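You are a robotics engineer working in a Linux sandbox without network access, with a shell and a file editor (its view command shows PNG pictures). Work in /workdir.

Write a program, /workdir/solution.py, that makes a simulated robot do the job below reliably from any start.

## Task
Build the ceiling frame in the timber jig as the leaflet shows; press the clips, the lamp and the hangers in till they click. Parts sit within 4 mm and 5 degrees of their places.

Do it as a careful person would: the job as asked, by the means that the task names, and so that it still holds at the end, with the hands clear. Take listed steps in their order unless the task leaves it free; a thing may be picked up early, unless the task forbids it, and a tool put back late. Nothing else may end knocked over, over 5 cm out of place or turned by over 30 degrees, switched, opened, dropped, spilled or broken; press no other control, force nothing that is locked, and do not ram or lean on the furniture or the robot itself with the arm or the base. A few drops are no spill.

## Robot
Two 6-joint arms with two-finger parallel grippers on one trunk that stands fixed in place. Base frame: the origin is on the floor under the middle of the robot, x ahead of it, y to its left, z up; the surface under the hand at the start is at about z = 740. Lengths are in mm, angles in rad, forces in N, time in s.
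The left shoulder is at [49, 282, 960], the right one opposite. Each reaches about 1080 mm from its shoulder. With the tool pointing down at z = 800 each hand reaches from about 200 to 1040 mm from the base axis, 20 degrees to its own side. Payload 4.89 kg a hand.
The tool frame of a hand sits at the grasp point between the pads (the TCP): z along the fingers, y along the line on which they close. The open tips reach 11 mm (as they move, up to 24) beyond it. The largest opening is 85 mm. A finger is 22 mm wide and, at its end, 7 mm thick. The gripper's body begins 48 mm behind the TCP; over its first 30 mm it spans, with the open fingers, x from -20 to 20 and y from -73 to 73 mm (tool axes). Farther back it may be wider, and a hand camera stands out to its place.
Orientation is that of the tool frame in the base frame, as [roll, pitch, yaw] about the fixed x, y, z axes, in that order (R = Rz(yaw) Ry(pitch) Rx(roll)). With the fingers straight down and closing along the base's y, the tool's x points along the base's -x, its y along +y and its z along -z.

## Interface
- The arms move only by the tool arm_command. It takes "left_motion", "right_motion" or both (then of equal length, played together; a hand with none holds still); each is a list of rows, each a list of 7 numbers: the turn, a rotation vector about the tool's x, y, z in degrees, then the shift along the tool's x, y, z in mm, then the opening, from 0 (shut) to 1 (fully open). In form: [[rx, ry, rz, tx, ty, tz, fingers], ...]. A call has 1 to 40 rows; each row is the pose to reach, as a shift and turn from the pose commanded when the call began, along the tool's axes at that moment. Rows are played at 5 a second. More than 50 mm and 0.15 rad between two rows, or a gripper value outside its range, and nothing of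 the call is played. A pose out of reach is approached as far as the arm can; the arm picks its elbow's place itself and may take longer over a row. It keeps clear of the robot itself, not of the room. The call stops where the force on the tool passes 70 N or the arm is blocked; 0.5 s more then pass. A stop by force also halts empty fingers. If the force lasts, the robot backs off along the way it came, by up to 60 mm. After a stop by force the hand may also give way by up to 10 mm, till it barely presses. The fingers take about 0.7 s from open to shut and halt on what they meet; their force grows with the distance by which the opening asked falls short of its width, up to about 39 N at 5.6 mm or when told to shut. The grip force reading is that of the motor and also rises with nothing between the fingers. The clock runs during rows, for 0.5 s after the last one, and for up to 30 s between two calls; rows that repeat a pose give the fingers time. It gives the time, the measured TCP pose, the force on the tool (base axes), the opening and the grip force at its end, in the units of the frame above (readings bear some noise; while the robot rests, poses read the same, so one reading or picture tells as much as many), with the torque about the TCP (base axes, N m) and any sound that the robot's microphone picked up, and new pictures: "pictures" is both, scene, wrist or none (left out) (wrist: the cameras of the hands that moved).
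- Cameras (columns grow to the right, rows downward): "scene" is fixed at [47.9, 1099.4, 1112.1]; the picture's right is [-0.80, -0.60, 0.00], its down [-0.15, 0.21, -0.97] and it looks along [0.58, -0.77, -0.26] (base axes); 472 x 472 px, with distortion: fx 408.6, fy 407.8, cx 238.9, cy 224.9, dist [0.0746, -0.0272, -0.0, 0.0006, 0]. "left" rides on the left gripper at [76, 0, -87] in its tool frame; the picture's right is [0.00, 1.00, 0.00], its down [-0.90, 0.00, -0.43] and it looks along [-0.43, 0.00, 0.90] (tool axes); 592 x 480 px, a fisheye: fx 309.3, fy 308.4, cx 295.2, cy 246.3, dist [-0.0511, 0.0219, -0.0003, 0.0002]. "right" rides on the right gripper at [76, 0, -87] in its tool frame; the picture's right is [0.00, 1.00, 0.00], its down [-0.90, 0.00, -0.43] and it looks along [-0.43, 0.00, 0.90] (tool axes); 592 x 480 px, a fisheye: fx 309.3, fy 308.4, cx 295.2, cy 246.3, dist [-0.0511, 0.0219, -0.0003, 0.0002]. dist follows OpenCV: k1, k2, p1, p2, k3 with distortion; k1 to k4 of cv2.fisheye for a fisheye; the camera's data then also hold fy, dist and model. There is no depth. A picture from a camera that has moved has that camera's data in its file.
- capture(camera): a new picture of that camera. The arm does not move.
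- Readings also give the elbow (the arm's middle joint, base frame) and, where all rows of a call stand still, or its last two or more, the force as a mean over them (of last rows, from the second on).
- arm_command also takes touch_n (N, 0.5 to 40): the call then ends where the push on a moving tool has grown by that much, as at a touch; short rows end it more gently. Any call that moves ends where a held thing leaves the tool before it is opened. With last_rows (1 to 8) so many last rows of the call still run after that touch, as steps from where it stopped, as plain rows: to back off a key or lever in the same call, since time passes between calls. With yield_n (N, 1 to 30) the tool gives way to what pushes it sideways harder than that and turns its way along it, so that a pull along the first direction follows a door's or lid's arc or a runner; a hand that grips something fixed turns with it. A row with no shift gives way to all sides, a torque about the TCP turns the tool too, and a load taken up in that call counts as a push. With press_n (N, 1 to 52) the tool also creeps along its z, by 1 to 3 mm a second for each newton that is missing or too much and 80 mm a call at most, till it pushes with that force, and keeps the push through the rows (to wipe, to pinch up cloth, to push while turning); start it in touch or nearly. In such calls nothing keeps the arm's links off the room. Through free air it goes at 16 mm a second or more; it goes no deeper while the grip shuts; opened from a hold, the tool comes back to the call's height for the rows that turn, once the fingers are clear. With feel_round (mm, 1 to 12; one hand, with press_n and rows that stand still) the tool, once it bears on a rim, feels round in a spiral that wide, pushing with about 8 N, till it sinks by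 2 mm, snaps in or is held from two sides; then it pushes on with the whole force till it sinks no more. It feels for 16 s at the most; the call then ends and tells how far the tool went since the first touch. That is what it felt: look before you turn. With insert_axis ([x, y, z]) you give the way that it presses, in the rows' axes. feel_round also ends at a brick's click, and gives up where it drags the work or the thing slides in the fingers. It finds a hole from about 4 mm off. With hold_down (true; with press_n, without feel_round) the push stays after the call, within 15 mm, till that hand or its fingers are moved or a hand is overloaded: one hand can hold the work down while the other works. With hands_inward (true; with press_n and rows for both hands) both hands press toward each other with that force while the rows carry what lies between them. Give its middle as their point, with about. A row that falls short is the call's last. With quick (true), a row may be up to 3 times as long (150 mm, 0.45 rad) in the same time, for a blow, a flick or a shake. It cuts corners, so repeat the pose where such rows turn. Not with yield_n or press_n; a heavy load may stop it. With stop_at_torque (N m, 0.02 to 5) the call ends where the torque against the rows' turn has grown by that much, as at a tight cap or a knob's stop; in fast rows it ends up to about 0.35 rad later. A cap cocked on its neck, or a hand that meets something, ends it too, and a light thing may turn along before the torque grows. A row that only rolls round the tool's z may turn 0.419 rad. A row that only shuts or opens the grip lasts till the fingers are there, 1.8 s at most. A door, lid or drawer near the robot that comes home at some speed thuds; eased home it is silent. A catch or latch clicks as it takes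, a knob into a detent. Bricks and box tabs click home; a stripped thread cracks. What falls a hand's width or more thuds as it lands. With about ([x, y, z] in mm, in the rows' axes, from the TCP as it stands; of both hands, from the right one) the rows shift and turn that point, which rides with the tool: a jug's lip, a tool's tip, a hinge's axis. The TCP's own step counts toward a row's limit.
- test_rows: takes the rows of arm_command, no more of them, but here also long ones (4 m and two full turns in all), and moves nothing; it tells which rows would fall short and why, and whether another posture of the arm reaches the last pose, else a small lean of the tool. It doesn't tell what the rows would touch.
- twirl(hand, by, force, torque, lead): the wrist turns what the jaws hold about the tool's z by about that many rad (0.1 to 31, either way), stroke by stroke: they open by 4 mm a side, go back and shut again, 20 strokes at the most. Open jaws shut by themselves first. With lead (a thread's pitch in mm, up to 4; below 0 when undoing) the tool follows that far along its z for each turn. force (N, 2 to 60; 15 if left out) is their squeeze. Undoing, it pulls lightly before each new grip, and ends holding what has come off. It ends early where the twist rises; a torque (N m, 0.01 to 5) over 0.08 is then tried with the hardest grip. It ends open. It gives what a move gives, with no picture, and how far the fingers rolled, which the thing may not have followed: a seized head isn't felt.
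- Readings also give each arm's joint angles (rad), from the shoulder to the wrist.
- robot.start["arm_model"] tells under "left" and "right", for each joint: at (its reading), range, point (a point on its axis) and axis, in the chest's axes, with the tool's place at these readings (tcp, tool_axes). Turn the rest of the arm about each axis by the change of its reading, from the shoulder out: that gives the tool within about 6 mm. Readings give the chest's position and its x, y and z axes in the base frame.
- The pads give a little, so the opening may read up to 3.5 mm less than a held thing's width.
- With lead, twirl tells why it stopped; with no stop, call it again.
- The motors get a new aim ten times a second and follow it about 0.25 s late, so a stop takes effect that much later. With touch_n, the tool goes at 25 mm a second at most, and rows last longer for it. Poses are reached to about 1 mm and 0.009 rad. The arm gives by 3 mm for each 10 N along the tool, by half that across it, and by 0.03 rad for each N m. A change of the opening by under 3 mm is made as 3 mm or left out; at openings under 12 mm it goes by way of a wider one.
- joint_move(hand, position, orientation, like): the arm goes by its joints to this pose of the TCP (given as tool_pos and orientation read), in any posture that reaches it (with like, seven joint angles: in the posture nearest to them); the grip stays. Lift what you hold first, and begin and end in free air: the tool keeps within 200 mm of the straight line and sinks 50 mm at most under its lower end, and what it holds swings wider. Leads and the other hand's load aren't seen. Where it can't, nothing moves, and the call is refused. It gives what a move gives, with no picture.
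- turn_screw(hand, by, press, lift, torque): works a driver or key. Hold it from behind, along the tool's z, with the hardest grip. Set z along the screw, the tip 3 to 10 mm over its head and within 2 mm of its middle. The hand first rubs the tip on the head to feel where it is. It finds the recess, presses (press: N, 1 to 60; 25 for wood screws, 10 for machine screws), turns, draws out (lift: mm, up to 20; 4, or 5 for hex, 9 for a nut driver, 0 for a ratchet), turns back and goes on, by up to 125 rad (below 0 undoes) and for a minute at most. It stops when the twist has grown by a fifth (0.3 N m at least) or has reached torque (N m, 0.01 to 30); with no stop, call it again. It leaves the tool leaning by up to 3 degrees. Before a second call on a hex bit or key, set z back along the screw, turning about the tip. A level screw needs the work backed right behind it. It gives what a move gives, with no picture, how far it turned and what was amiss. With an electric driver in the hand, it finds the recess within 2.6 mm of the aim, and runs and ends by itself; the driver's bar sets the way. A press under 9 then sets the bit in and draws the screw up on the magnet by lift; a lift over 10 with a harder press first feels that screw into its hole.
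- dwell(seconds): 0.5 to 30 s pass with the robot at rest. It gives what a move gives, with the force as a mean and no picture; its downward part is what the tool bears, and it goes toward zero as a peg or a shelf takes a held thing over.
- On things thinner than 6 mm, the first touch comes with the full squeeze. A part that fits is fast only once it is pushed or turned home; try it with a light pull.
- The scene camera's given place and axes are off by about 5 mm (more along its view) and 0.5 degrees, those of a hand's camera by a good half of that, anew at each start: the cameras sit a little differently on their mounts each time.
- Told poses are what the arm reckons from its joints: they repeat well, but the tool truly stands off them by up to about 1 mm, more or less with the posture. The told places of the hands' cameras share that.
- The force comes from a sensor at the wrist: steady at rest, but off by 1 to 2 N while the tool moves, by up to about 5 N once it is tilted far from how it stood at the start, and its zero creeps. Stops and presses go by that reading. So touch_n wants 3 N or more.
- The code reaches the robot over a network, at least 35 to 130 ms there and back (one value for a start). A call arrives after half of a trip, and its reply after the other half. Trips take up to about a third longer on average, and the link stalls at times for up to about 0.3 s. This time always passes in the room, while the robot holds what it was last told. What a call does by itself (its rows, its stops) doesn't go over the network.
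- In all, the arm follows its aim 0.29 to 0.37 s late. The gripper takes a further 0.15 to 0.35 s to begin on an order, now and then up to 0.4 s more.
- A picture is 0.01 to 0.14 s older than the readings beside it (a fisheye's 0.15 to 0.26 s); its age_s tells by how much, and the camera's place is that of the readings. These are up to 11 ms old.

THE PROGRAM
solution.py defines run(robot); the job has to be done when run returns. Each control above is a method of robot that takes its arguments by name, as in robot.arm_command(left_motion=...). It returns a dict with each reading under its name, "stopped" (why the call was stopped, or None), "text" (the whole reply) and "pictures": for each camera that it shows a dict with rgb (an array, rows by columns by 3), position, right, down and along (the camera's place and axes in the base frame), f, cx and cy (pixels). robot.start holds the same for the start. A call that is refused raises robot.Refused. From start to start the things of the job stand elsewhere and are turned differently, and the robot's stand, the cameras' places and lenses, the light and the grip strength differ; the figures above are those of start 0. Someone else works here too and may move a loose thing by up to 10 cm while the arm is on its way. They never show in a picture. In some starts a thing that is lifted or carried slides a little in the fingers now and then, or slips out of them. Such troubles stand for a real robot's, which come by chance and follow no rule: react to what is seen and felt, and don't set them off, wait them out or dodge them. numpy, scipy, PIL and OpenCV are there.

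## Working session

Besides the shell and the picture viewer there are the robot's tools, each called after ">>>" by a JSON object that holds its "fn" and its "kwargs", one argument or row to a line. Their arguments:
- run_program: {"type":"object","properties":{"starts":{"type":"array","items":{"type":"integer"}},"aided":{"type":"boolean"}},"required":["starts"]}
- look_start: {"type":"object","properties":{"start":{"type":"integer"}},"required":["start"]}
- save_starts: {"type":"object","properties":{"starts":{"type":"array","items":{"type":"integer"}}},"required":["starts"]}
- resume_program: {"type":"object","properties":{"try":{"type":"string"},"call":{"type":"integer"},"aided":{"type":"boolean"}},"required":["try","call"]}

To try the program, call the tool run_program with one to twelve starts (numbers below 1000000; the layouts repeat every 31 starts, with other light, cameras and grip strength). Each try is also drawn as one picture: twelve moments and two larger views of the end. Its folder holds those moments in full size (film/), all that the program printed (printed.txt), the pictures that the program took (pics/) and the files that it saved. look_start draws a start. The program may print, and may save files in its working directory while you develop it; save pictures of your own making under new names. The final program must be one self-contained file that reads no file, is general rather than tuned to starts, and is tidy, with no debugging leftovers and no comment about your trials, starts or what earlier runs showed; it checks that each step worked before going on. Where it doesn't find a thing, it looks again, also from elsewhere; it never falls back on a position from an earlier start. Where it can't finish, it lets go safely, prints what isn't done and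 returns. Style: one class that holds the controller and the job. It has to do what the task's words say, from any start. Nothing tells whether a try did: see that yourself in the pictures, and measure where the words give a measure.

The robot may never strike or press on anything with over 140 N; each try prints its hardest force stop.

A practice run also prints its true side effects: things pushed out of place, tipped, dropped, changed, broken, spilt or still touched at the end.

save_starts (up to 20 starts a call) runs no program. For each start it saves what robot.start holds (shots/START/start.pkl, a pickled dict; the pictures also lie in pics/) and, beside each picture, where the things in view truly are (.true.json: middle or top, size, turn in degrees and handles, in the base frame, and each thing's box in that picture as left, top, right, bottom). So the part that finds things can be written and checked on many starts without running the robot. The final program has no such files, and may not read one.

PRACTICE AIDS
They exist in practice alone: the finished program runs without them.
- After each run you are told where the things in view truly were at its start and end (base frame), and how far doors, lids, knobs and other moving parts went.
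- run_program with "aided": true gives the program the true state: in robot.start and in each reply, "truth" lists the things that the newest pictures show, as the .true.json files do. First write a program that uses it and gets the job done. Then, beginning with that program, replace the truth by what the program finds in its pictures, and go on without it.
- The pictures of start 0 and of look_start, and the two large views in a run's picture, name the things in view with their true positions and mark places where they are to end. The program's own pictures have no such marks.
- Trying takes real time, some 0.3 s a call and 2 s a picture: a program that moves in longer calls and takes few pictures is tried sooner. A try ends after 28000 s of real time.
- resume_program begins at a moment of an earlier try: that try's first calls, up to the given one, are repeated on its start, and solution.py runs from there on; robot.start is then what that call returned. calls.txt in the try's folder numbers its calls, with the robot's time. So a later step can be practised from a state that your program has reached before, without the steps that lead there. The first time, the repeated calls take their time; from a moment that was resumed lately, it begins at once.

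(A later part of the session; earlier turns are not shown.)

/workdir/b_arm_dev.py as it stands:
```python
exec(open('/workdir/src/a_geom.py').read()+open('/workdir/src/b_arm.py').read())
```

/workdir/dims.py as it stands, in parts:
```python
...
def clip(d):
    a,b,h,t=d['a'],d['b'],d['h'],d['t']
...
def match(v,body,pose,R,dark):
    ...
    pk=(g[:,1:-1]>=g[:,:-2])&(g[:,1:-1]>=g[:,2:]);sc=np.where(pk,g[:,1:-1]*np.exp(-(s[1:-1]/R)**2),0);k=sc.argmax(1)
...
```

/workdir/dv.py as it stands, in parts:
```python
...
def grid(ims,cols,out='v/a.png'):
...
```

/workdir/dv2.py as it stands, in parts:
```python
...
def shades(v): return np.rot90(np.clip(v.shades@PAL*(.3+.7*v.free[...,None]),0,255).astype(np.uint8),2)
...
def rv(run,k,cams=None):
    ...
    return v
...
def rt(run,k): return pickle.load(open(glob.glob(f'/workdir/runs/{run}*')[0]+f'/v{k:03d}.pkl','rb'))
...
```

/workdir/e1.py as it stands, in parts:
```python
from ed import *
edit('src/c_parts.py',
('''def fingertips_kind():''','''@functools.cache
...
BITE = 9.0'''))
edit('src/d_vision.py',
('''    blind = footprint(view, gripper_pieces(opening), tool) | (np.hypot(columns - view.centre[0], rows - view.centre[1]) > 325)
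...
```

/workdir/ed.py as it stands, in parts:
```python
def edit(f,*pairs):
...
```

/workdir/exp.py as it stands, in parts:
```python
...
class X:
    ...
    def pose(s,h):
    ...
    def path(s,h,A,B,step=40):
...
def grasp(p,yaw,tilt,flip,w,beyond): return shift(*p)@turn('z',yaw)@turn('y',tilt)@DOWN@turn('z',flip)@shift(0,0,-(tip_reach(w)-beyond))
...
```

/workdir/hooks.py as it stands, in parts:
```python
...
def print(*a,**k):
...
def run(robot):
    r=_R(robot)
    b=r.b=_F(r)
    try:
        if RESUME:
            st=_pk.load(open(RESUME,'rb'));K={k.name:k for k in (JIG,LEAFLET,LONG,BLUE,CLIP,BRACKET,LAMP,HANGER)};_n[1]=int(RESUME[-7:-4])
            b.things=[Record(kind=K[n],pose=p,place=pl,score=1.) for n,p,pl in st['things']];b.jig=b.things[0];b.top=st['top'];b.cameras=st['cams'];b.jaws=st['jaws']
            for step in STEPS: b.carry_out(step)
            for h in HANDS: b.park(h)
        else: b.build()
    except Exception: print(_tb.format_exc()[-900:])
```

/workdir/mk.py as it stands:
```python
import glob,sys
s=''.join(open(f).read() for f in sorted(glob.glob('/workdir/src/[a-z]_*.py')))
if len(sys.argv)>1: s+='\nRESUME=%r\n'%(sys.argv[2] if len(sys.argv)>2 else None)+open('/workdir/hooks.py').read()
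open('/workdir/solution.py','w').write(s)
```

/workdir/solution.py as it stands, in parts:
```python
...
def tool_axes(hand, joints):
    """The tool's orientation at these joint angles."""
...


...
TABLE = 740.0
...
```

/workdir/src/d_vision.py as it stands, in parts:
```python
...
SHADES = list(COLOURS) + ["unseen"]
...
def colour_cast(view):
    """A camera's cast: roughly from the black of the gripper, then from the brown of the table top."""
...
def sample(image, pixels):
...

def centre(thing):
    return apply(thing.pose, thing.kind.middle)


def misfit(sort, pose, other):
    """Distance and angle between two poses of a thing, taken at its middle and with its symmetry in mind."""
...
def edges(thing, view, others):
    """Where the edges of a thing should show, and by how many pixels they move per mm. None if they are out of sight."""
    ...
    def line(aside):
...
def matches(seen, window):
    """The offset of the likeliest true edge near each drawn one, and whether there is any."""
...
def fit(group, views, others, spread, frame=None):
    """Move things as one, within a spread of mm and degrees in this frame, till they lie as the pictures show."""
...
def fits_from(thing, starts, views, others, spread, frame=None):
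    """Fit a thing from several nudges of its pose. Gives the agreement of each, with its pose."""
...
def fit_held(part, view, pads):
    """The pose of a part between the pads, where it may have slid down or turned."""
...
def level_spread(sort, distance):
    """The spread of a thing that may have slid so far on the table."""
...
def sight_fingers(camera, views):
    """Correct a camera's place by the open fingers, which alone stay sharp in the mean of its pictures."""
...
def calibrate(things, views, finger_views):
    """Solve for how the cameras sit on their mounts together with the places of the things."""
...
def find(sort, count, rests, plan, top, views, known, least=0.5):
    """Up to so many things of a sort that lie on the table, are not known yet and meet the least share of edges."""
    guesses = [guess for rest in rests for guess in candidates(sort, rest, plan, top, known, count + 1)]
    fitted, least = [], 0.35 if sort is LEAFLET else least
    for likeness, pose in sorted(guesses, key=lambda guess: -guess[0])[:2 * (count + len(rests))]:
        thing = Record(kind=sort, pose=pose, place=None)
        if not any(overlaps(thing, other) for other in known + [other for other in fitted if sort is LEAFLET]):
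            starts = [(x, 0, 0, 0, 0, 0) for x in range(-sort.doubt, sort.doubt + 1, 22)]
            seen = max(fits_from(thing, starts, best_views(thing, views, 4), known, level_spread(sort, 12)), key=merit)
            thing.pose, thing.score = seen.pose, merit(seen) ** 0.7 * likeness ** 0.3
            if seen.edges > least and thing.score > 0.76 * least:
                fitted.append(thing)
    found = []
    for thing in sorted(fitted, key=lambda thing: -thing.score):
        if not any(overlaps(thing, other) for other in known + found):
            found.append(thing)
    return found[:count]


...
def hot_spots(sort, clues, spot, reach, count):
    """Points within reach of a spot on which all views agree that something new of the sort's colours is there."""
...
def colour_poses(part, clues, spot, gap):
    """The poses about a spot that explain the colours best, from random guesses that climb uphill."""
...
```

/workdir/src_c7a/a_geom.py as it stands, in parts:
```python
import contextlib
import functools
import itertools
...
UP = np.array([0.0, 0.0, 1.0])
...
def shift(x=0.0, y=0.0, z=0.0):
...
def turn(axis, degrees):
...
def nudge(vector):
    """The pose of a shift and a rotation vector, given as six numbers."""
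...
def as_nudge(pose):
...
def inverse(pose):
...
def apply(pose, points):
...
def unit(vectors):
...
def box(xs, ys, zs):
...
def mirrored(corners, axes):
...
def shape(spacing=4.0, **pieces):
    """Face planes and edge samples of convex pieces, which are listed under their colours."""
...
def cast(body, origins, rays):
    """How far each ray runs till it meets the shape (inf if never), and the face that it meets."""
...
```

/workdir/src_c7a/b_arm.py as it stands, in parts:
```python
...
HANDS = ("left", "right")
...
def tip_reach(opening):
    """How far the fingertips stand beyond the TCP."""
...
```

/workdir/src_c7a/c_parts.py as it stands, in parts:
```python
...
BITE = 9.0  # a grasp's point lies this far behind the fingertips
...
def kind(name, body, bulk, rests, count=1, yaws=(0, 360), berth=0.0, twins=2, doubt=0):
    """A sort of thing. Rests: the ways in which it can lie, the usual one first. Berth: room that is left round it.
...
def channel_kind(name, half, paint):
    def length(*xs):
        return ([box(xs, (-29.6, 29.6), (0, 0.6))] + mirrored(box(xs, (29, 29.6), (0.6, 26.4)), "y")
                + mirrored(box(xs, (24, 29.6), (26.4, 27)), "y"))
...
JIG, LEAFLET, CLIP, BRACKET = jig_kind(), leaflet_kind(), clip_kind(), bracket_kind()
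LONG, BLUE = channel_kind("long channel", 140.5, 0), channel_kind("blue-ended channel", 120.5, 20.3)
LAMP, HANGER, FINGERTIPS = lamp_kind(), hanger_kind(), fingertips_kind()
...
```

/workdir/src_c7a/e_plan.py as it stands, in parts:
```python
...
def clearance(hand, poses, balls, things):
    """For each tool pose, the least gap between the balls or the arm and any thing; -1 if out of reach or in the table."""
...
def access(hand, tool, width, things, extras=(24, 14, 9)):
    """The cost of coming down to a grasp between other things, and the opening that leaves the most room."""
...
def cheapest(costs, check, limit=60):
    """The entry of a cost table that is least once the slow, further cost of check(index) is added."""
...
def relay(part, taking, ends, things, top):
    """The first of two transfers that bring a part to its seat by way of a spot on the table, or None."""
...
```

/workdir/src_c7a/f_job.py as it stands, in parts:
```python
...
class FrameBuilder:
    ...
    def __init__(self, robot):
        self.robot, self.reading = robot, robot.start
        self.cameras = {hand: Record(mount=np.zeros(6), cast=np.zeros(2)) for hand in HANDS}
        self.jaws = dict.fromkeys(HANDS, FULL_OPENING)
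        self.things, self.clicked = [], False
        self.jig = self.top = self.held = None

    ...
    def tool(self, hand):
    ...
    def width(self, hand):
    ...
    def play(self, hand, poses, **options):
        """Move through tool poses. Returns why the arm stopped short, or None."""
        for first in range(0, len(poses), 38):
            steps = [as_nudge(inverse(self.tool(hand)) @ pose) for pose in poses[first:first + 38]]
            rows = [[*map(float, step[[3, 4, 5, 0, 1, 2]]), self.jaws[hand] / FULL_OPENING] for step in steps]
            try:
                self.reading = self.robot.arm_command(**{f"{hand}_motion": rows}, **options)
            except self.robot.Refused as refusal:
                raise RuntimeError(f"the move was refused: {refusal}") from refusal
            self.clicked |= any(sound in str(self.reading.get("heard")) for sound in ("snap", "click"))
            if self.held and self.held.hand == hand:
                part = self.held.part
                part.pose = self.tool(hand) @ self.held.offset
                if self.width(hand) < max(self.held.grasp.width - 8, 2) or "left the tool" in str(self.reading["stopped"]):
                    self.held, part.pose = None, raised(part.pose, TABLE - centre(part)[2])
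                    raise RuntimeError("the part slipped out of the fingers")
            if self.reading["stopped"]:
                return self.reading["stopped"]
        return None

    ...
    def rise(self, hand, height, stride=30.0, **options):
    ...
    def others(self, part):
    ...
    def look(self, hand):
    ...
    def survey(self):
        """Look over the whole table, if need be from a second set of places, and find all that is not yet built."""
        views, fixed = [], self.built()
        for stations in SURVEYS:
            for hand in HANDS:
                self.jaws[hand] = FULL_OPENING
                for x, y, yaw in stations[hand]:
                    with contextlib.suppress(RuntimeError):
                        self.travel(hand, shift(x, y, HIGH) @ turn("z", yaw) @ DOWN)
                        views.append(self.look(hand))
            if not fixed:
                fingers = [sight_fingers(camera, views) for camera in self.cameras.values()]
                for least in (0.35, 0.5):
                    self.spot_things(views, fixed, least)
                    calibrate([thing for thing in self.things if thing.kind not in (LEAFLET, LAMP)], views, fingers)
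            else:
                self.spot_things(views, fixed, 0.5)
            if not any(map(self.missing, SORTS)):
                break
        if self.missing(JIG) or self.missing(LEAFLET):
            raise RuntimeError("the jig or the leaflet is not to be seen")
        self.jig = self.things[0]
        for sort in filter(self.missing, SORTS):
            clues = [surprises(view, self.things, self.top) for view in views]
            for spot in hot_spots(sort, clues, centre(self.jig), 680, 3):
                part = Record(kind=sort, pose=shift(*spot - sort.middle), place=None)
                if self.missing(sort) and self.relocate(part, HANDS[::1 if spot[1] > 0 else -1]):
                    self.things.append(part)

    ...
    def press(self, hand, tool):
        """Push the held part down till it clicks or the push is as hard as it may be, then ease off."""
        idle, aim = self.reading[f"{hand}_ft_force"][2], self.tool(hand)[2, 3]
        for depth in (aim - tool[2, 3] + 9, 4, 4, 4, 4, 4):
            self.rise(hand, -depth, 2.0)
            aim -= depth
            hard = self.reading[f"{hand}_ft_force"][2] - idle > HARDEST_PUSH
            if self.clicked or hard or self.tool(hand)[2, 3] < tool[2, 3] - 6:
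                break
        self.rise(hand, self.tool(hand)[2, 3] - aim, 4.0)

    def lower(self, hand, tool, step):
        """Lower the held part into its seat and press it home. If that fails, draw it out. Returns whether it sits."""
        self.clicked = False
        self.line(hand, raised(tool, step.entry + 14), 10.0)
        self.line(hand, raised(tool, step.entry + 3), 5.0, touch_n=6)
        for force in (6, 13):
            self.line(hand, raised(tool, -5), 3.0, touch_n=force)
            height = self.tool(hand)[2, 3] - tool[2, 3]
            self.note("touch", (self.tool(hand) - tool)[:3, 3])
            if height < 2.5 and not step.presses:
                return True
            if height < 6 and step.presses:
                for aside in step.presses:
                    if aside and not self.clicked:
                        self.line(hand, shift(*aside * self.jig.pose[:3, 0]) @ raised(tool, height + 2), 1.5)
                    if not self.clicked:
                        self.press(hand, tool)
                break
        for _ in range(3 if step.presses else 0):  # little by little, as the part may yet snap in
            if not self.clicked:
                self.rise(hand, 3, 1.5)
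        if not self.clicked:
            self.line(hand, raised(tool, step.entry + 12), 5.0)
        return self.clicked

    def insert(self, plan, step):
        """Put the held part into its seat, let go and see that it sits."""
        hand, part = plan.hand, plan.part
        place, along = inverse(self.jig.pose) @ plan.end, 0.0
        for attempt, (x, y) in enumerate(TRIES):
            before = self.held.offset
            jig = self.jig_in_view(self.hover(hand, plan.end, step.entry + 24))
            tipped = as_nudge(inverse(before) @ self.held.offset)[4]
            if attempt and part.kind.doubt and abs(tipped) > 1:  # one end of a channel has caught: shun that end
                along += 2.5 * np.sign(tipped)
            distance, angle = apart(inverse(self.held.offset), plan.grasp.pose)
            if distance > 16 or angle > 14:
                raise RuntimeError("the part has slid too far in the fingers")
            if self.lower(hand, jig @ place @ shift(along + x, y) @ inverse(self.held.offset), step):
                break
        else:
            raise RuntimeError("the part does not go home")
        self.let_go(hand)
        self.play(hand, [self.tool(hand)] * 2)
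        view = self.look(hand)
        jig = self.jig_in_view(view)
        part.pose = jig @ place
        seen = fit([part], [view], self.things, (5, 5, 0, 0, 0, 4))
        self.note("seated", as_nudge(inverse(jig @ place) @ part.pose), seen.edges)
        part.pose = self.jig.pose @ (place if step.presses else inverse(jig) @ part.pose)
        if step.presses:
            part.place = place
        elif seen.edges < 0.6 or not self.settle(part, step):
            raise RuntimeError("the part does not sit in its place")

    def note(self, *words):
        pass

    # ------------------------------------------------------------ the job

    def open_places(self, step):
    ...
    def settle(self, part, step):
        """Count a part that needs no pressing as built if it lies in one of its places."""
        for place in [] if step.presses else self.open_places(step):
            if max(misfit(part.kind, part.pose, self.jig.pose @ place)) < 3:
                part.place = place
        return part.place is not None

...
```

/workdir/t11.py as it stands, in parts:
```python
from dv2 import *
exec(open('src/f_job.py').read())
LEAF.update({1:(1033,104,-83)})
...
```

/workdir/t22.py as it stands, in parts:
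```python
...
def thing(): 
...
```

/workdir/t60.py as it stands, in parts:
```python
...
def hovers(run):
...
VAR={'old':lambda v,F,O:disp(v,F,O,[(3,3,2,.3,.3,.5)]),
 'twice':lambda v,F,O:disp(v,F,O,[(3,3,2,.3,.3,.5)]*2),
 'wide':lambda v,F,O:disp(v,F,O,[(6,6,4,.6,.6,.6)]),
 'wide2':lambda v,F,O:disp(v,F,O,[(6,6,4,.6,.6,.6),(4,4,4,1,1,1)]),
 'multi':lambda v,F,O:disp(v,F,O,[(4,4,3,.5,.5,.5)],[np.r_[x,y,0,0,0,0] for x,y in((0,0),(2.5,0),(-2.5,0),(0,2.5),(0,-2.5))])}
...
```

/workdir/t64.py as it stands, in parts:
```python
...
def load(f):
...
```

```bash
cd /workdir && export OMP_NUM_THREADS=1 OPENBLAS_NUM_THREADS=1 && cat > t69.py <<'EOF'
from dv2 import *
from t60 import hovers
import os
def cams(run):
    f=f'v/cam_{run}.pkl'
    if not os.path.exists(f):
        c={h:Record(mount=np.zeros(6),cast=colour_cast(rv(run,k))) for h,k in zip(HANDS,(0,4))};V=[rv(run,k,c) for k in range(8)]
        FV=[sight_fingers(m,V) for m in c.values()];G=[t for t in rv(run,8).things if t.kind not in(LEAFLET,LAMP)]
        for _ in range(2): calibrate(G,V,FV)
        pickle.dump(c,open(f,'wb'))
    return pickle.load(open(f,'rb'))
def chan(half,paint,web):
    def length(*xs):
        return ([box(xs, (-29.6, 29.6), (0, web))] + mirrored(box(xs, (29, 29.6), (web, 26.4)), "y")
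                + mirrored(box(xs, (24, 29.6), (26.4, 27)), "y"))
    ends = length(-half, paint - half) + length(half - paint, half) if paint else []
    return shape(4.5, steel=length(paint - half, half - paint), blue=ends)
if __name__=='__main__':
  R={};VAR=[(140.5,.6),(140,.6),(140,1.5),(140.5,1.5),(140,2.5),(141.5,.6)]
  for run in sys.argv[2:]:
    c=cams(run)
    for k in hovers(run):
        if rt(run,k)['state']['things'][rt(run,k)['state']['held'][0]][0]!='long channel': continue
        v=rv(run,k,c);t=v.held;P=t.pose
        for h,w in VAR:
            LONG.body=chan(h,0,w);t.pose=P
            s=fit_held(t,v,v.tool@shift(z=tip_reach(v.w)-BITE));t.pose=s.pose
            q=min([x['centre'] for x in rt(run,k)['truth'] if x['name']==t.kind.name],key=lambda x:np.linalg.norm(x-centre(t)))
            R.setdefault((h,w),[]).append(np.r_[(centre(t)-q)@v.tool[:3,:3],s.edges,int(run.split('start')[1]),k])
  pickle.dump(R,open(sys.argv[1],'wb'))
EOF
python t69.py v/a1.pkl 018_start110 018_start111 018_start113 018_start116 018_start152 & python t69.py v/a2.pkl 019_start105 019_start115 019_start117 019_start118 019_start119 019_start94; wait; python - <<'EOF'
import pickle,numpy as np
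np.set_printoptions(precision=2,suppress=True,linewidth=200)
A,B=[pickle.load(open(f'v/a{i}.pkl','rb')) for i in (1,2)]
for k in A: E=np.array(A[k]+B[k]);print(k,E.mean(0)[:4],E.std(0)[:3])
E=np.array(A[140.5,.6]+B[140.5,.6])
for s in np.unique(E[:,4]): print(int(s),E[E[:,4]==s,0].round(1),E[E[:,4]==s,2].round(1),E[E[:,4]==s,5])
EOF
```

```text
(140.5, 0.6) [-1.34  0.12 -0.25  0.81] [1.07 0.44 0.58]
(140, 0.6) [-1.37  0.12 -0.27  0.81] [1.07 0.45 0.56]
(140, 1.5) [-1.28  0.14 -0.16  0.84] [1.12 0.45 0.54]
(140.5, 1.5) [-1.26  0.14 -0.15  0.84] [1.12 0.45 0.53]
(140, 2.5) [-1.11  0.15  0.01  0.82] [1.1  0.45 0.54]
(141.5, 0.6) [-1.35  0.12 -0.18  0.81] [1.05 0.45 0.58]
94 [-2.8 -2.7 -0.8] [ 0.8  1.  -0.8] [10. 11. 15.]
105 [-1.4 -0.6 -2.3 -1.4] [-0.  -0.6 -0.2 -0.2] [10. 11. 15. 16.]
110 [-3.1 -3.3 -3.  -1.9 -1.7] [ 0.   0.2  0.1 -0.7 -0.6] [10. 11. 12. 16. 17.]
111 [ 0.1 -0.7] [-0.4 -0.6] [10. 14.]
113 [-1.6 -1.  -1.8] [ 0.8 -0.1  0.8] [10. 11. 15.]
115 [0.2 0.3] [0.4 0.1] [10. 14.]
116 [ 0.4 -0.   0.1] [-1.2 -0.6 -0.6] [10. 11. 15.]
117 [-1.5 -1.  -2. ] [-0.5 -0.3  0.2] [14. 15. 22.]
118 [-2.6 -1.9 -1.6 -2.3] [ 0.2 -0.  -0.3 -0.8] [14. 15. 19. 20.]
119 [-0.  0.] [-0.9 -1.4] [10. 14.]
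152 [-1.8 -1.7 -0.2] [-0.6 -0.7 -0.9] [10. 11. 15.]
```

```bash
cd /workdir && export OMP_NUM_THREADS=1 OPENBLAS_NUM_THREADS=1 && cat > t70.py <<'EOF'
from t69 import *
ims=[]
for run,k in (('018_start110',10),('019_start94',10),('019_start115',10),('018_start110',8),('019_start94',8),('019_start115',8)):
    v=rv(run,k,cams(run))
    if v.held: t=v.held;t.pose=fit_held(t,v,v.tool@shift(z=tip_reach(v.w)-BITE)).pose
    else:
        t=min([t for t in v.things if t.kind is LONG],key=lambda t:np.linalg.norm(centre(t)-v.tool[:3,3]));fit([t],[v],v.things,(5,5,2,0,0,3))
    q=min([x['centre'] for x in rt(run,k)['truth'] if x['name']==t.kind.name],key=lambda x:np.linalg.norm(x-centre(t)))
    e=edges(t,v,[]);m,g=matches(e,4);loc=apply(inverse(t.pose),e.points);end=np.abs(loc[:,0])>140.3
    print(run,k,(centre(t)-q)@v.tool[:3,:3],end.sum(),m[end&g].round(1),(e.gain[end]@t.pose[:3,0]).round(1)[:5])
    im=cv2.resize((255*np.clip((v.tone/255.)**2,0,1)**.8).astype(np.uint8),None,fx=5,fy=5,interpolation=cv2.INTER_CUBIC)
    for u in (e.pixels+.5)*5-.5: cv2.circle(im,tuple(np.round(u*16).astype(int).tolist()),24,(255,0,0),-1,cv2.LINE_AA,4)
    far=end&(e.pixels[:,1]>240);c=(e.pixels[far if far.any() else end].mean(0)*5).astype(int)+300;im=np.pad(im,((300,300),(300,300),(0,0)));ims.append(np.rot90(im[c[1]-200:c[1]+200,c[0]-280:c[0]+280],2).copy())
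grid(ims,3)
EOF
python - < t70.py
```

```text
018_start110 10 [-3.12  0.78  0.04] 19 [ 3.2  3.2 -1.2 -1.2 -0.2  0.2  0.2  0.2  0.2  0.4  0.   0.   0.2  0.  -0.8 -2.4 -0.6  0.2  2. ] [0.4 0.4 0.4 0.4 0.4]
019_start94 10 [-2.75  0.7   0.83] 24 [ 0.4  0.6  0.6  0.6  0.4  0.4  0.4  0.4  0.6 -0.4  0.4  0.4  0.6  0.4  0.8  2.8 -1.  -0.2 -1.   0.   0.   0.  -0.2] [0.4 0.4 0.4 0.4 0.4]
019_start115 10 [0.22 0.36 0.38] 24 [-0.2 -0.2 -0.2  0.  -0.8 -0.2  0.   0.   0.  -0.6  0.   0.   0.2  0.2  2.2  3.6  1.4 -0.2 -0.4 -1.6  0.2  0.2 -0.2  0. ] [0.4 0.4 0.4 0.4 0.4]
018_start110 8 [-0.89 -0.06 -0.11] 18 [-0.2  0.2  0.   0.   0.6  0.   0.   0.   0.   0.6  0.2  0.2  0.   0.   0.2  0.2  0.   0. ] [0.5 0.6 0.6 0.6 0.6]
019_start94 8 [-1.21  0.04  0.13] 19 [ 0.   0.   0.   0.  -0.2  0.2  0.2  0.2  0.  -0.4  0.   0.   0.2  0.2  1.8  0.   0. ] [0.6 0.6 0.6 0.6 0.6]
019_start115 8 [-0.13  0.21 -0.09] 20 [-0.4 -0.6 -0.6 -0.6 -1.4 -0.8 -0.8 -0.8 -0.8 -1.4 -0.4 -0.8 -1.  -0.6  0.   0.2 -1.  -0.8  0.8  0.8] [0.6 0.6 0.6 0.6 0.6]
```

View /workdir/v/a.png

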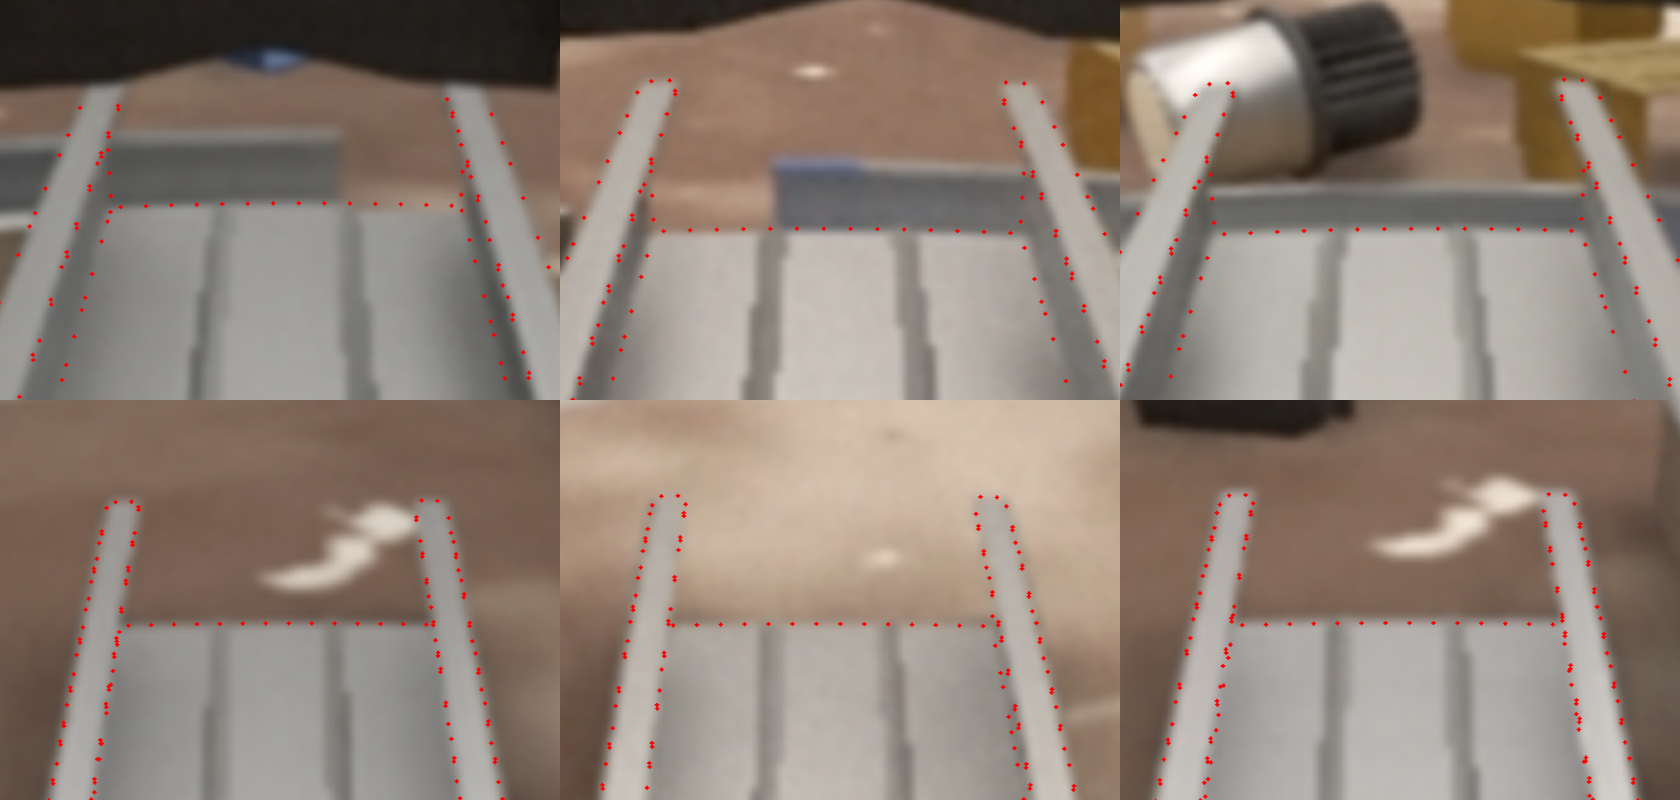

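```bash
cd /workdir && export OMP_NUM_THREADS=1 OPENBLAS_NUM_THREADS=1 && cat > t71.py <<'EOF'
from t69 import *
def closes(run):
    k=None
    for l in open(f'runs/{run}/log.txt'):
        if l.startswith('=='): kind=l[3:7]
        m=re.match(r'\s+#\d+ pic (\d+)',l)
        if m: k=int(m[1])
        if '* close' in l and float(l.split(']')[1].split()[0])>.8: yield k,kind
R={};VAR=[(140.5,.6),(140,.6),(140,1.5),(140.5,1.5),(141,1.5)]
for run in sys.argv[2:]:
    c=cams(run)
    for k,kind in closes(run):
        if kind not in('long','blue'): continue
        K=LONG if kind=='long' else BLUE
        v=rv(run,k,c);t=min([t for t in v.things if t.kind is K],key=lambda t:np.linalg.norm(centre(t)-v.tool[:3,3]));P=t.pose
        q=min([x['centre'] for x in rt(run,k)['truth'] if x['name']==t.kind.name],key=lambda x:np.linalg.norm(x-centre(t)))
        for h,w in VAR:
            K.body=chan(h,0,w) if K is LONG else chan(h-20,20.3,w);t.pose=P
            s=max(fits_from(t,[(0,0,z,0,0,0) for z in (0,2.5,-2.5)],[v],v.things,np.add(level_spread(K,13),(0,0,3,0,0,0))),key=lambda s:s.edges*s.score);t.pose=s.pose
            e=centre(t)-q;x=unit(v.tool[:2,0])
            R.setdefault((kind,h,w),[]).append((e[:2]@x,e[0]*-x[1]+e[1]*x[0],t.pose[2,3]-P[2,3],s.edges))
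pickle.dump(R,open(sys.argv[1],'wb'))
EOF
python t71.py v/a1.pkl 018_start110 018_start111 018_start113 018_start116 018_start152 & python t71.py v/a2.pkl 019_start105 019_start115 019_start117 019_start118 019_start119 019_start94; wait; python - <<'EOF'
import pickle,numpy as np
np.set_printoptions(precision=2,suppress=True,linewidth=200)
A,B=[pickle.load(open(f'v/a{i}.pkl','rb')) for i in (1,2)]
for k in A: E=np.array(A[k]+B[k]);print(k,len(E),E.mean(0)[:4],E.std(0)[:3],abs(E).max(0)[:3])
EOF
```

```text
('long', 140.5, 0.6) 23 [-0.9   0.02 -0.16  0.97] [0.94 0.56 0.36] [3.53 1.69 1.08]
('long', 140, 0.6) 23 [-1.43  0.02 -0.19  0.97] [0.87 0.57 0.37] [3.16 1.71 1.03]
('long', 140, 1.5) 23 [-0.44  0.02 -0.26  0.98] [0.81 0.56 0.42] [1.76 1.69 1.15]
('long', 140.5, 1.5) 23 [ 0.11  0.02 -0.22  0.98] [0.97 0.56 0.4 ] [1.72 1.7  1.15]
('long', 141, 1.5) 23 [ 0.3   0.02 -0.29  0.98] [1.05 0.56 0.35] [2.06 1.7  1.15]
('blue', 140.5, 0.6) 24 [-0.29 -0.13  0.14  0.96] [0.58 0.49 0.35] [1.62 1.21 0.73]
('blue', 140, 0.6) 24 [ 0.09 -0.13  0.47  0.95] [0.58 0.49 0.31] [1.36 1.21 0.99]
('blue', 140, 1.5) 24 [ 0.07 -0.13  0.15  0.96] [0.57 0.49 0.34] [1.29 1.21 0.77]
('blue', 140.5, 1.5) 24 [-0.31 -0.13 -0.09  0.98] [0.59 0.49 0.37] [1.66 1.22 0.81]
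('blue', 141, 1.5) 24 [-0.66 -0.12 -0.64  0.97] [0.66 0.49 0.43] [2.01 1.2  1.19]
```

```bash
cd /workdir && python - <<'EOF'
from ed import *
edit('src/c_parts.py',
('''        return ([box(xs, (-29.6, 29.6), (0, 0.6))] + mirrored(box(xs, (29, 29.6), (0.6, 26.4)), "y")''','''        return ([box(xs, (-29.6, 29.6), (0, 1.5))] + mirrored(box(xs, (29, 29.6), (1.5, 26.4)), "y")'''),
('channel_kind("long channel", 140.5, 0), channel_kind("blue-ended channel", 120.5, 20.3)','channel_kind("long channel", 140.3, 0), channel_kind("blue-ended channel", 120.3, 20.3)'))
edit('src/d_vision.py',
('thing = Record(kind=sort, pose=pose, place=None)','thing = loose_thing(sort, pose)'),
('''def centre(thing):''','''def loose_thing(sort, pose):
    """A thing that has no place in the jig yet."""
    return Record(kind=sort, pose=pose, place=None, clicked=False)


def centre(thing):'''))
edit('src/f_job.py',
('self.things, self.clicked = [], False','self.things = []'),
('''            self.clicked |= any(sound in str(self.reading.get("heard")) for sound in ("snap", "click"))
''',''),
('''                part.pose = self.tool(hand) @ self.held.offset
''','''                part.pose = self.tool(hand) @ self.held.offset
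                part.clicked |= any(sound in str(self.reading.get("heard")) for sound in ("snap", "click"))
'''),
('part = Record(kind=sort, pose=shift(*spot - sort.middle), place=None)','part = loose_thing(sort, shift(*spot - sort.middle))'),
('if self.clicked or hard or','if self.held.part.clicked or hard or'),
('''        self.clicked = False
''','''        part = self.held.part
        part.clicked = False
'''),
('if aside and not self.clicked:','if aside and not part.clicked:'),
('''                    if not self.clicked:
                        self.press''','''                    if not part.clicked:
                        self.press'''),
('''            if not self.clicked:
                self.rise(hand, 3, 1.5)
        if not self.clicked:''','''            if not part.clicked:
                self.rise(hand, 3, 1.5)
        if not part.clicked:'''),
('return self.clicked','return part.clicked'),
('''        part.pose = self.jig.pose @ (place if step.presses else inverse(jig) @ part.pose)
        if step.presses:
            part.place = place
        elif seen.edges < 0.6 or not self.settle(part, step):
''','''        part.pose = self.jig.pose @ (place if part.clicked else inverse(jig) @ part.pose)
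        if seen.edges < (0.35 if part.clicked else 0.6) or not self.settle(part, step):
'''),
('''        """Count a part that needs no pressing as built if it lies in one of its places."""
        for place in [] if step.presses else self.open_places(step):
            if max(misfit(part.kind, part.pose, self.jig.pose @ place)) < 3:
                part.place = place
''','''        """Count a part as built if it lies in one of its places and, where it has to, has clicked there."""
        for place in self.open_places(step):
            distance, angle = misfit(part.kind, part.pose, self.jig.pose @ place)
            if (part.clicked and distance < 6) if step.presses else max(distance, angle) < 3:
                part.place = place
'''))
edit('hooks.py',("Record(kind=K[n],pose=p,place=pl,score=1.)","Record(kind=K[n],pose=p,place=pl,score=1.,clicked=False)"))
open('mk.py','w').write('''import glob,sys
s=''.join(open(f).read() for f in sorted(glob.glob('/workdir/src/[a-z]_*.py')))
if len(sys.argv)>1: s+='\\nRESUME=%r\\n'%(sys.argv[2] if len(sys.argv)>2 else None)+open('/workdir/hooks.py').read()
else: s=''.join(l for l in s.splitlines(True) if 'self.note(' not in l)
open('/workdir/solution.py','w').write(s)
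''')
edit('src/f_job.py',('''    def note(self, *words):
        pass

''',''))
EOF
grep -n "self.clicked" src/*.py; awk 'length>120{print FILENAME":"FNR": "$0}' src/*.py | grep -v "self.note"
```

```text
src/d_vision.py:132:     """Where the edges of a thing should show, and by how many pixels they move per mm. None if they are out of sight."""
src/d_vision.py:150:     tangent, sideways = [np.einsum("ijk,ik->ij", flow, way[shown] @ to_camera[:3, :3].T) for way in (body.along[index], across)]
src/d_vision.py:156:                   weights=weights / weights.mean(), gain=np.einsum("ij,ijk->ik", normals, flow) @ camera[:3, :3].T, share=shown.mean())
src/d_vision.py:170:     sides = [np.take_along_axis(sample(seen.view.shades, line(aside)), seen.shades[:, None], axis=2) for aside in (-2, 2)]
src/d_vision.py:205:     keep, weights = np.unique(np.searchsorted(weights.cumsum(), np.arange(700) / 700 * weights.sum()), return_counts=True)
src/d_vision.py:266:     starts = [(*-depth * pads[2, :3], 0, angle, 0) for depth, angle in ((0, 0), (3, 0), (6, 0), (9, 0), (4, 5), (4, -5))]
src/d_vision.py:269:         starts = [(x, 0, z, 0, angle, 0) for x, z in ((0, 0), (0, -8), (0, 8), (8, 0), (-8, 0)) for angle in range(-16, 17, 8)]
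src/d_vision.py:411:             probes += [(*spots[i], levels[i], SHADES.index(colour), weight * patch.sum() ** 0.3 / len(index)) for i in index]
src/d_vision.py:444:         here = [(float(scores[k, i, j]), shift(*plan.ground[i, j]) @ turn("z", yaws[k]) @ rest) for k in (first, second)]
src/d_vision.py:497:     angle = np.interp(np.linalg.norm(offsets, axis=2), angles * np.polyval(np.r_[view.dist[::-1], 1], angles ** 2), angles)
src/d_vision.py:502:     """Sight lines, how far they run among the known things, and what speaks for something new of each colour on them."""
src/d_vision.py:509:         due[near] = np.where(reach < depth[near], "unseen" if thing.kind is LEAFLET else thing.kind.body.colours[face], due[near])
src/d_vision.py:544:         heights[near] = np.maximum(heights[near], TABLE + 400 - cast(thing.kind.body, local[near], -thing.pose[2:3, :3])[0])
src/d_vision.py:545:     lowest, highest = [bound(heights.reshape(360, 360), 3) for bound in (ndimage.minimum_filter, ndimage.maximum_filter)]
src/d_vision.py:568:                       [np.linalg.norm(np.cross(clue.rays, spot - clue.origin), axis=2) < 1.5 * sort.radius] for clue in clues])
src/d_vision.py:596:     guesses = [guess for spot in hot_spots(sort, clues, centre(part), 200, 2) for guess in colour_poses(part, clues, spot, gap)]
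src/d_vision.py:610:             seen = max([seen] + fits_from(Record(kind=sort, pose=seen.pose), starts, views, known, (5, 4, 4, 6, 4, 4)), key=rank)
src/e_plan.py:21:     """For each tool pose, the least gap between the balls or the arm and any thing; -1 if out of reach or in the table."""
src/e_plan.py:24:     points = np.concatenate([balls[:, :3] @ poses[:, :3, :3].transpose(0, 2, 1) + poses[:, None, :3, 3], skeleton], axis=1)
src/e_plan.py:26:     allowed &= ((points[..., 2] - radii).min(axis=1) > TABLE + 1.5) & (np.linalg.norm(skeleton[:, :5, :2], axis=2) > 260).all(axis=1)
src/e_plan.py:47:         pose = tool_axes(hand, first + change * share) if by_joints else start @ nudge(as_nudge(inverse(start) @ end) * share)
src/e_plan.py:60:     """A free way between two poses: straight if possible, else over or round what is in the way. None if there is none."""
src/e_plan.py:68:         spots = [spot + (home - spot) * chance.uniform(0, 0.7) * (1, chance.uniform(), 0) + chance.uniform(-1, 1, 3) * (30, 60, 0)
src/e_plan.py:83:                 if all((clearance(hand, poses[k::3], balls, things) >= needed[k::3]).all() for k in range(min(3, len(poses)))):
src/e_plan.py:150:         costs[side, k] += np.inf if (side, k) in barred else access(HANDS[side], pose @ grasp.pose, grasp.width, things)[0]
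src/e_plan.py:203:         cost, index = cheapest(costs, lambda index: access(held.hand, tools[index], held.grasp.width, things, (14, 9))[0], 8)
src/f_job.py:48:                 if self.width(hand) < max(self.held.grasp.width - 8, 2) or "left the tool" in str(self.reading["stopped"]):
src/f_job.py:180:         seen = max(fits_from(part, starts, [self.look(hand)], self.things, spread), key=lambda seen: seen.edges * seen.score)
src/f_job.py:348:             plans += [relay(part, taking, seats[0], self.others(part), self.top) for part, taking in zip(parts, takings)]
```

```bash
cd /workdir && python - <<'EOF'
from ed import *
edit('src/a_geom.py',('import contextlib\n','''"""Builds the ceiling frame in its timber jig.

The hands' cameras survey the table, and models of the jig, the leaflet and the parts are fitted to the pictures. The
parts then go in one by one, in the leaflet's order: each is looked at from close by, gripped, measured in the fingers,
aligned with the jig as the same picture shows it, lowered by touch and, where it snaps in, pressed till it clicks.
A part that one grasp can't seat is first set down on a free spot. One that was moved or has slipped is sought again.
"""
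import contextlib
'''))
edit('src/d_vision.py',
('"""Where the edges of a thing should show, and by how many pixels they move per mm. None if they are out of sight."""','"""Where the edges of a thing should show, and by how many pixels they move per mm. None if out of sight."""'),
('''    tangent, sideways = [np.einsum("ijk,ik->ij", flow, way[shown] @ to_camera[:3, :3].T) for way in (body.along[index], across)]
''','''    tangent, sideways = [np.einsum("ijk,ik->ij", flow, way[shown] @ to_camera[:3, :3].T)
                         for way in (body.along[index], across)]
'''),
('''                  weights=weights / weights.mean(), gain=np.einsum("ij,ijk->ik", normals, flow) @ camera[:3, :3].T, share=shown.mean())
''','''                  gain=np.einsum("ij,ijk->ik", normals, flow) @ camera[:3, :3].T, weights=weights / weights.mean(),
                  share=shown.mean())
'''),
('''    sides = [np.take_along_axis(sample(seen.view.shades, line(aside)), seen.shades[:, None], axis=2) for aside in (-2, 2)]
    return contrast, sides[0], sides[1]
''','''    before, after = [np.take_along_axis(sample(seen.view.shades, line(aside)), seen.shades[:, None], axis=2)
                     for aside in (-2, 2)]
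    return contrast, before, after
'''),
('''    keep, weights = np.unique(np.searchsorted(weights.cumsum(), np.arange(700) / 700 * weights.sum()), return_counts=True)
    response, motion, weights = np.vstack(response)[keep], motion[keep], weights / 700
''','''    drawn = np.searchsorted(weights.cumsum(), np.arange(700) / 700 * weights.sum())
    keep, counts = np.unique(drawn, return_counts=True)
    response, motion, weights = np.vstack(response)[keep], motion[keep], counts / len(drawn)
'''),
('''    starts = [(*-depth * pads[2, :3], 0, angle, 0) for depth, angle in ((0, 0), (3, 0), (6, 0), (9, 0), (4, 5), (4, -5))]
''','''    starts = [(*-depth * pads[2, :3], 0, angle, 0)
              for depth, angle in ((0, 0), (3, 0), (6, 0), (9, 0), (4, 5), (4, -5))]
'''),
('''        starts = [(x, 0, z, 0, angle, 0) for x, z in ((0, 0), (0, -8), (0, 8), (8, 0), (-8, 0)) for angle in range(-16, 17, 8)]
''','''        starts = [(x, 0, z, 0, angle, 0)
                  for x, z in ((0, 0), (0, -8), (0, 8), (8, 0), (-8, 0)) for angle in range(-16, 17, 8)]
'''),
('''            probes += [(*spots[i], levels[i], SHADES.index(colour), weight * patch.sum() ** 0.3 / len(index)) for i in index]
''','''            probes += [(*spots[i], levels[i], SHADES.index(colour), weight * patch.sum() ** 0.3 / len(index))
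                       for i in index]
'''),
('''        here = [(float(scores[k, i, j]), shift(*plan.ground[i, j]) @ turn("z", yaws[k]) @ rest) for k in (first, second)]
''','''        here = [(float(scores[k, i, j]), shift(*plan.ground[i, j]) @ turn("z", yaws[k]) @ rest)
                for k in (first, second)]
'''),
('''    angle = np.interp(np.linalg.norm(offsets, axis=2), angles * np.polyval(np.r_[view.dist[::-1], 1], angles ** 2), angles)
''','''    radii = angles * np.polyval(np.r_[view.dist[::-1], 1], angles ** 2)
    angle = np.interp(np.linalg.norm(offsets, axis=2), radii, angles)
'''),
('"""Sight lines, how far they run among the known things, and what speaks for something new of each colour on them."""','"""Sight lines, how far they run among the known things, and what speaks for something new of each colour."""'),
('''        due[near] = np.where(reach < depth[near], "unseen" if thing.kind is LEAFLET else thing.kind.body.colours[face], due[near])
''','''        colours = "unseen" if thing.kind is LEAFLET else thing.kind.body.colours[face]
        due[near] = np.where(reach < depth[near], colours, due[near])
'''),
('''        heights[near] = np.maximum(heights[near], TABLE + 400 - cast(thing.kind.body, local[near], -thing.pose[2:3, :3])[0])
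    lowest, highest = [bound(heights.reshape(360, 360), 3) for bound in (ndimage.minimum_filter, ndimage.maximum_filter)]
''','''        depth = cast(thing.kind.body, local[near], -thing.pose[2:3, :3])[0]
        heights[near] = np.maximum(heights[near], TABLE + 400 - depth)
    heights = heights.reshape(360, 360)
    lowest, highest = ndimage.minimum_filter(heights, 3), ndimage.maximum_filter(heights, 3)
'''),
('''                      [np.linalg.norm(np.cross(clue.rays, spot - clue.origin), axis=2) < 1.5 * sort.radius] for clue in clues])
''','''                      [np.linalg.norm(np.cross(clue.rays, spot - clue.origin), axis=2) < 1.5 * sort.radius]
                      for clue in clues])
'''),
('''    guesses = [guess for spot in hot_spots(sort, clues, centre(part), 200, 2) for guess in colour_poses(part, clues, spot, gap)]
''','''    guesses = [guess for spot in hot_spots(sort, clues, centre(part), 200, 2)
               for guess in colour_poses(part, clues, spot, gap)]
'''),
('''            seen = max([seen] + fits_from(Record(kind=sort, pose=seen.pose), starts, views, known, (5, 4, 4, 6, 4, 4)), key=rank)
''','''            trials = fits_from(Record(kind=sort, pose=seen.pose), starts, views, known, (5, 4, 4, 6, 4, 4))
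            seen = max([seen] + trials, key=rank)
'''))
edit('src/e_plan.py',
('"""For each tool pose, the least gap between the balls or the arm and any thing; -1 if out of reach or in the table."""','"""For each tool pose, the least gap from the balls and the arm to any thing; -1 if the pose is not allowed."""'),
('''    points = np.concatenate([balls[:, :3] @ poses[:, :3, :3].transpose(0, 2, 1) + poses[:, None, :3, 3], skeleton], axis=1)
''','''    points = np.hstack([balls[:, :3] @ poses[:, :3, :3].transpose(0, 2, 1) + poses[:, None, :3, 3], skeleton])
'''),
('''    allowed &= ((points[..., 2] - radii).min(axis=1) > TABLE + 1.5) & (np.linalg.norm(skeleton[:, :5, :2], axis=2) > 260).all(axis=1)
''','''    allowed &= (points[..., 2] - radii).min(axis=1) > TABLE + 1.5
    allowed &= (np.linalg.norm(skeleton[:, :5, :2], axis=2) > 260).all(axis=1)  # clear of the trunk
'''),
('''        pose = tool_axes(hand, first + change * share) if by_joints else start @ nudge(as_nudge(inverse(start) @ end) * share)
''','''        pose = (tool_axes(hand, first + change * share) if by_joints
                else start @ nudge(as_nudge(inverse(start) @ end) * share))
'''),
('"""A free way between two poses: straight if possible, else over or round what is in the way. None if there is none."""','"""A free way between two poses: straight if possible, else over or round what is in the way; or None."""'),
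('''        spots = [spot + (home - spot) * chance.uniform(0, 0.7) * (1, chance.uniform(), 0) + chance.uniform(-1, 1, 3) * (30, 60, 0)
                 + UP * chance.choice([0, 30, 60, 120, 200]) for spot in (a, b)]
''','''        spots = [spot + (home - spot) * chance.uniform(0, 0.7) * (1, chance.uniform(), 0)
                 + chance.uniform(-1, 1, 3) * (30, 60, 0) + UP * chance.choice([0, 30, 60, 120, 200])
                 for spot in (a, b)]
'''),
('''                if all((clearance(hand, poses[k::3], balls, things) >= needed[k::3]).all() for k in range(min(3, len(poses)))):
''','''                if all((clearance(hand, poses[k::3], balls, things) >= needed[k::3]).all()
                       for k in range(min(3, len(poses)))):
'''),
('''        costs[side, k] += np.inf if (side, k) in barred else access(HANDS[side], pose @ grasp.pose, grasp.width, things)[0]
''','''        cost = np.inf if (side, k) in barred else access(HANDS[side], pose @ grasp.pose, grasp.width, things)[0]
        costs[side, k] += cost
'''),
('''        cost, index = cheapest(costs, lambda index: access(held.hand, tools[index], held.grasp.width, things, (14, 9))[0], 8)
''','''        cost, index = cheapest(costs, lambda k: access(held.hand, tools[k], held.grasp.width, things, (14, 9))[0], 8)
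'''))
edit('src/f_job.py',
('''                if self.width(hand) < max(self.held.grasp.width - 8, 2) or "left the tool" in str(self.reading["stopped"]):
''','''                empty = self.width(hand) < max(self.held.grasp.width - 8, 2)
                if empty or "left the tool" in str(self.reading["stopped"]):
'''),
('''        seen = max(fits_from(part, starts, [self.look(hand)], self.things, spread), key=lambda seen: seen.edges * seen.score)
''','''        results = fits_from(part, starts, [self.look(hand)], self.things, spread)
        seen = max(results, key=lambda result: result.edges * result.score)
'''),
('''            plans += [relay(part, taking, seats[0], self.others(part), self.top) for part, taking in zip(parts, takings)]
''','''            plans += [relay(part, taking, seats[0], self.others(part), self.top)
                      for part, taking in zip(parts, takings)]
'''))
EOF
python mk.py && awk 'length>120{print FNR": "$0}' solution.py; python -m pyflakes solution.py 2>&1 | head; python mk.py dev && python -c "import solution" && rm -f log.txt
```

```text
python3.13: No module named pyflakes
```

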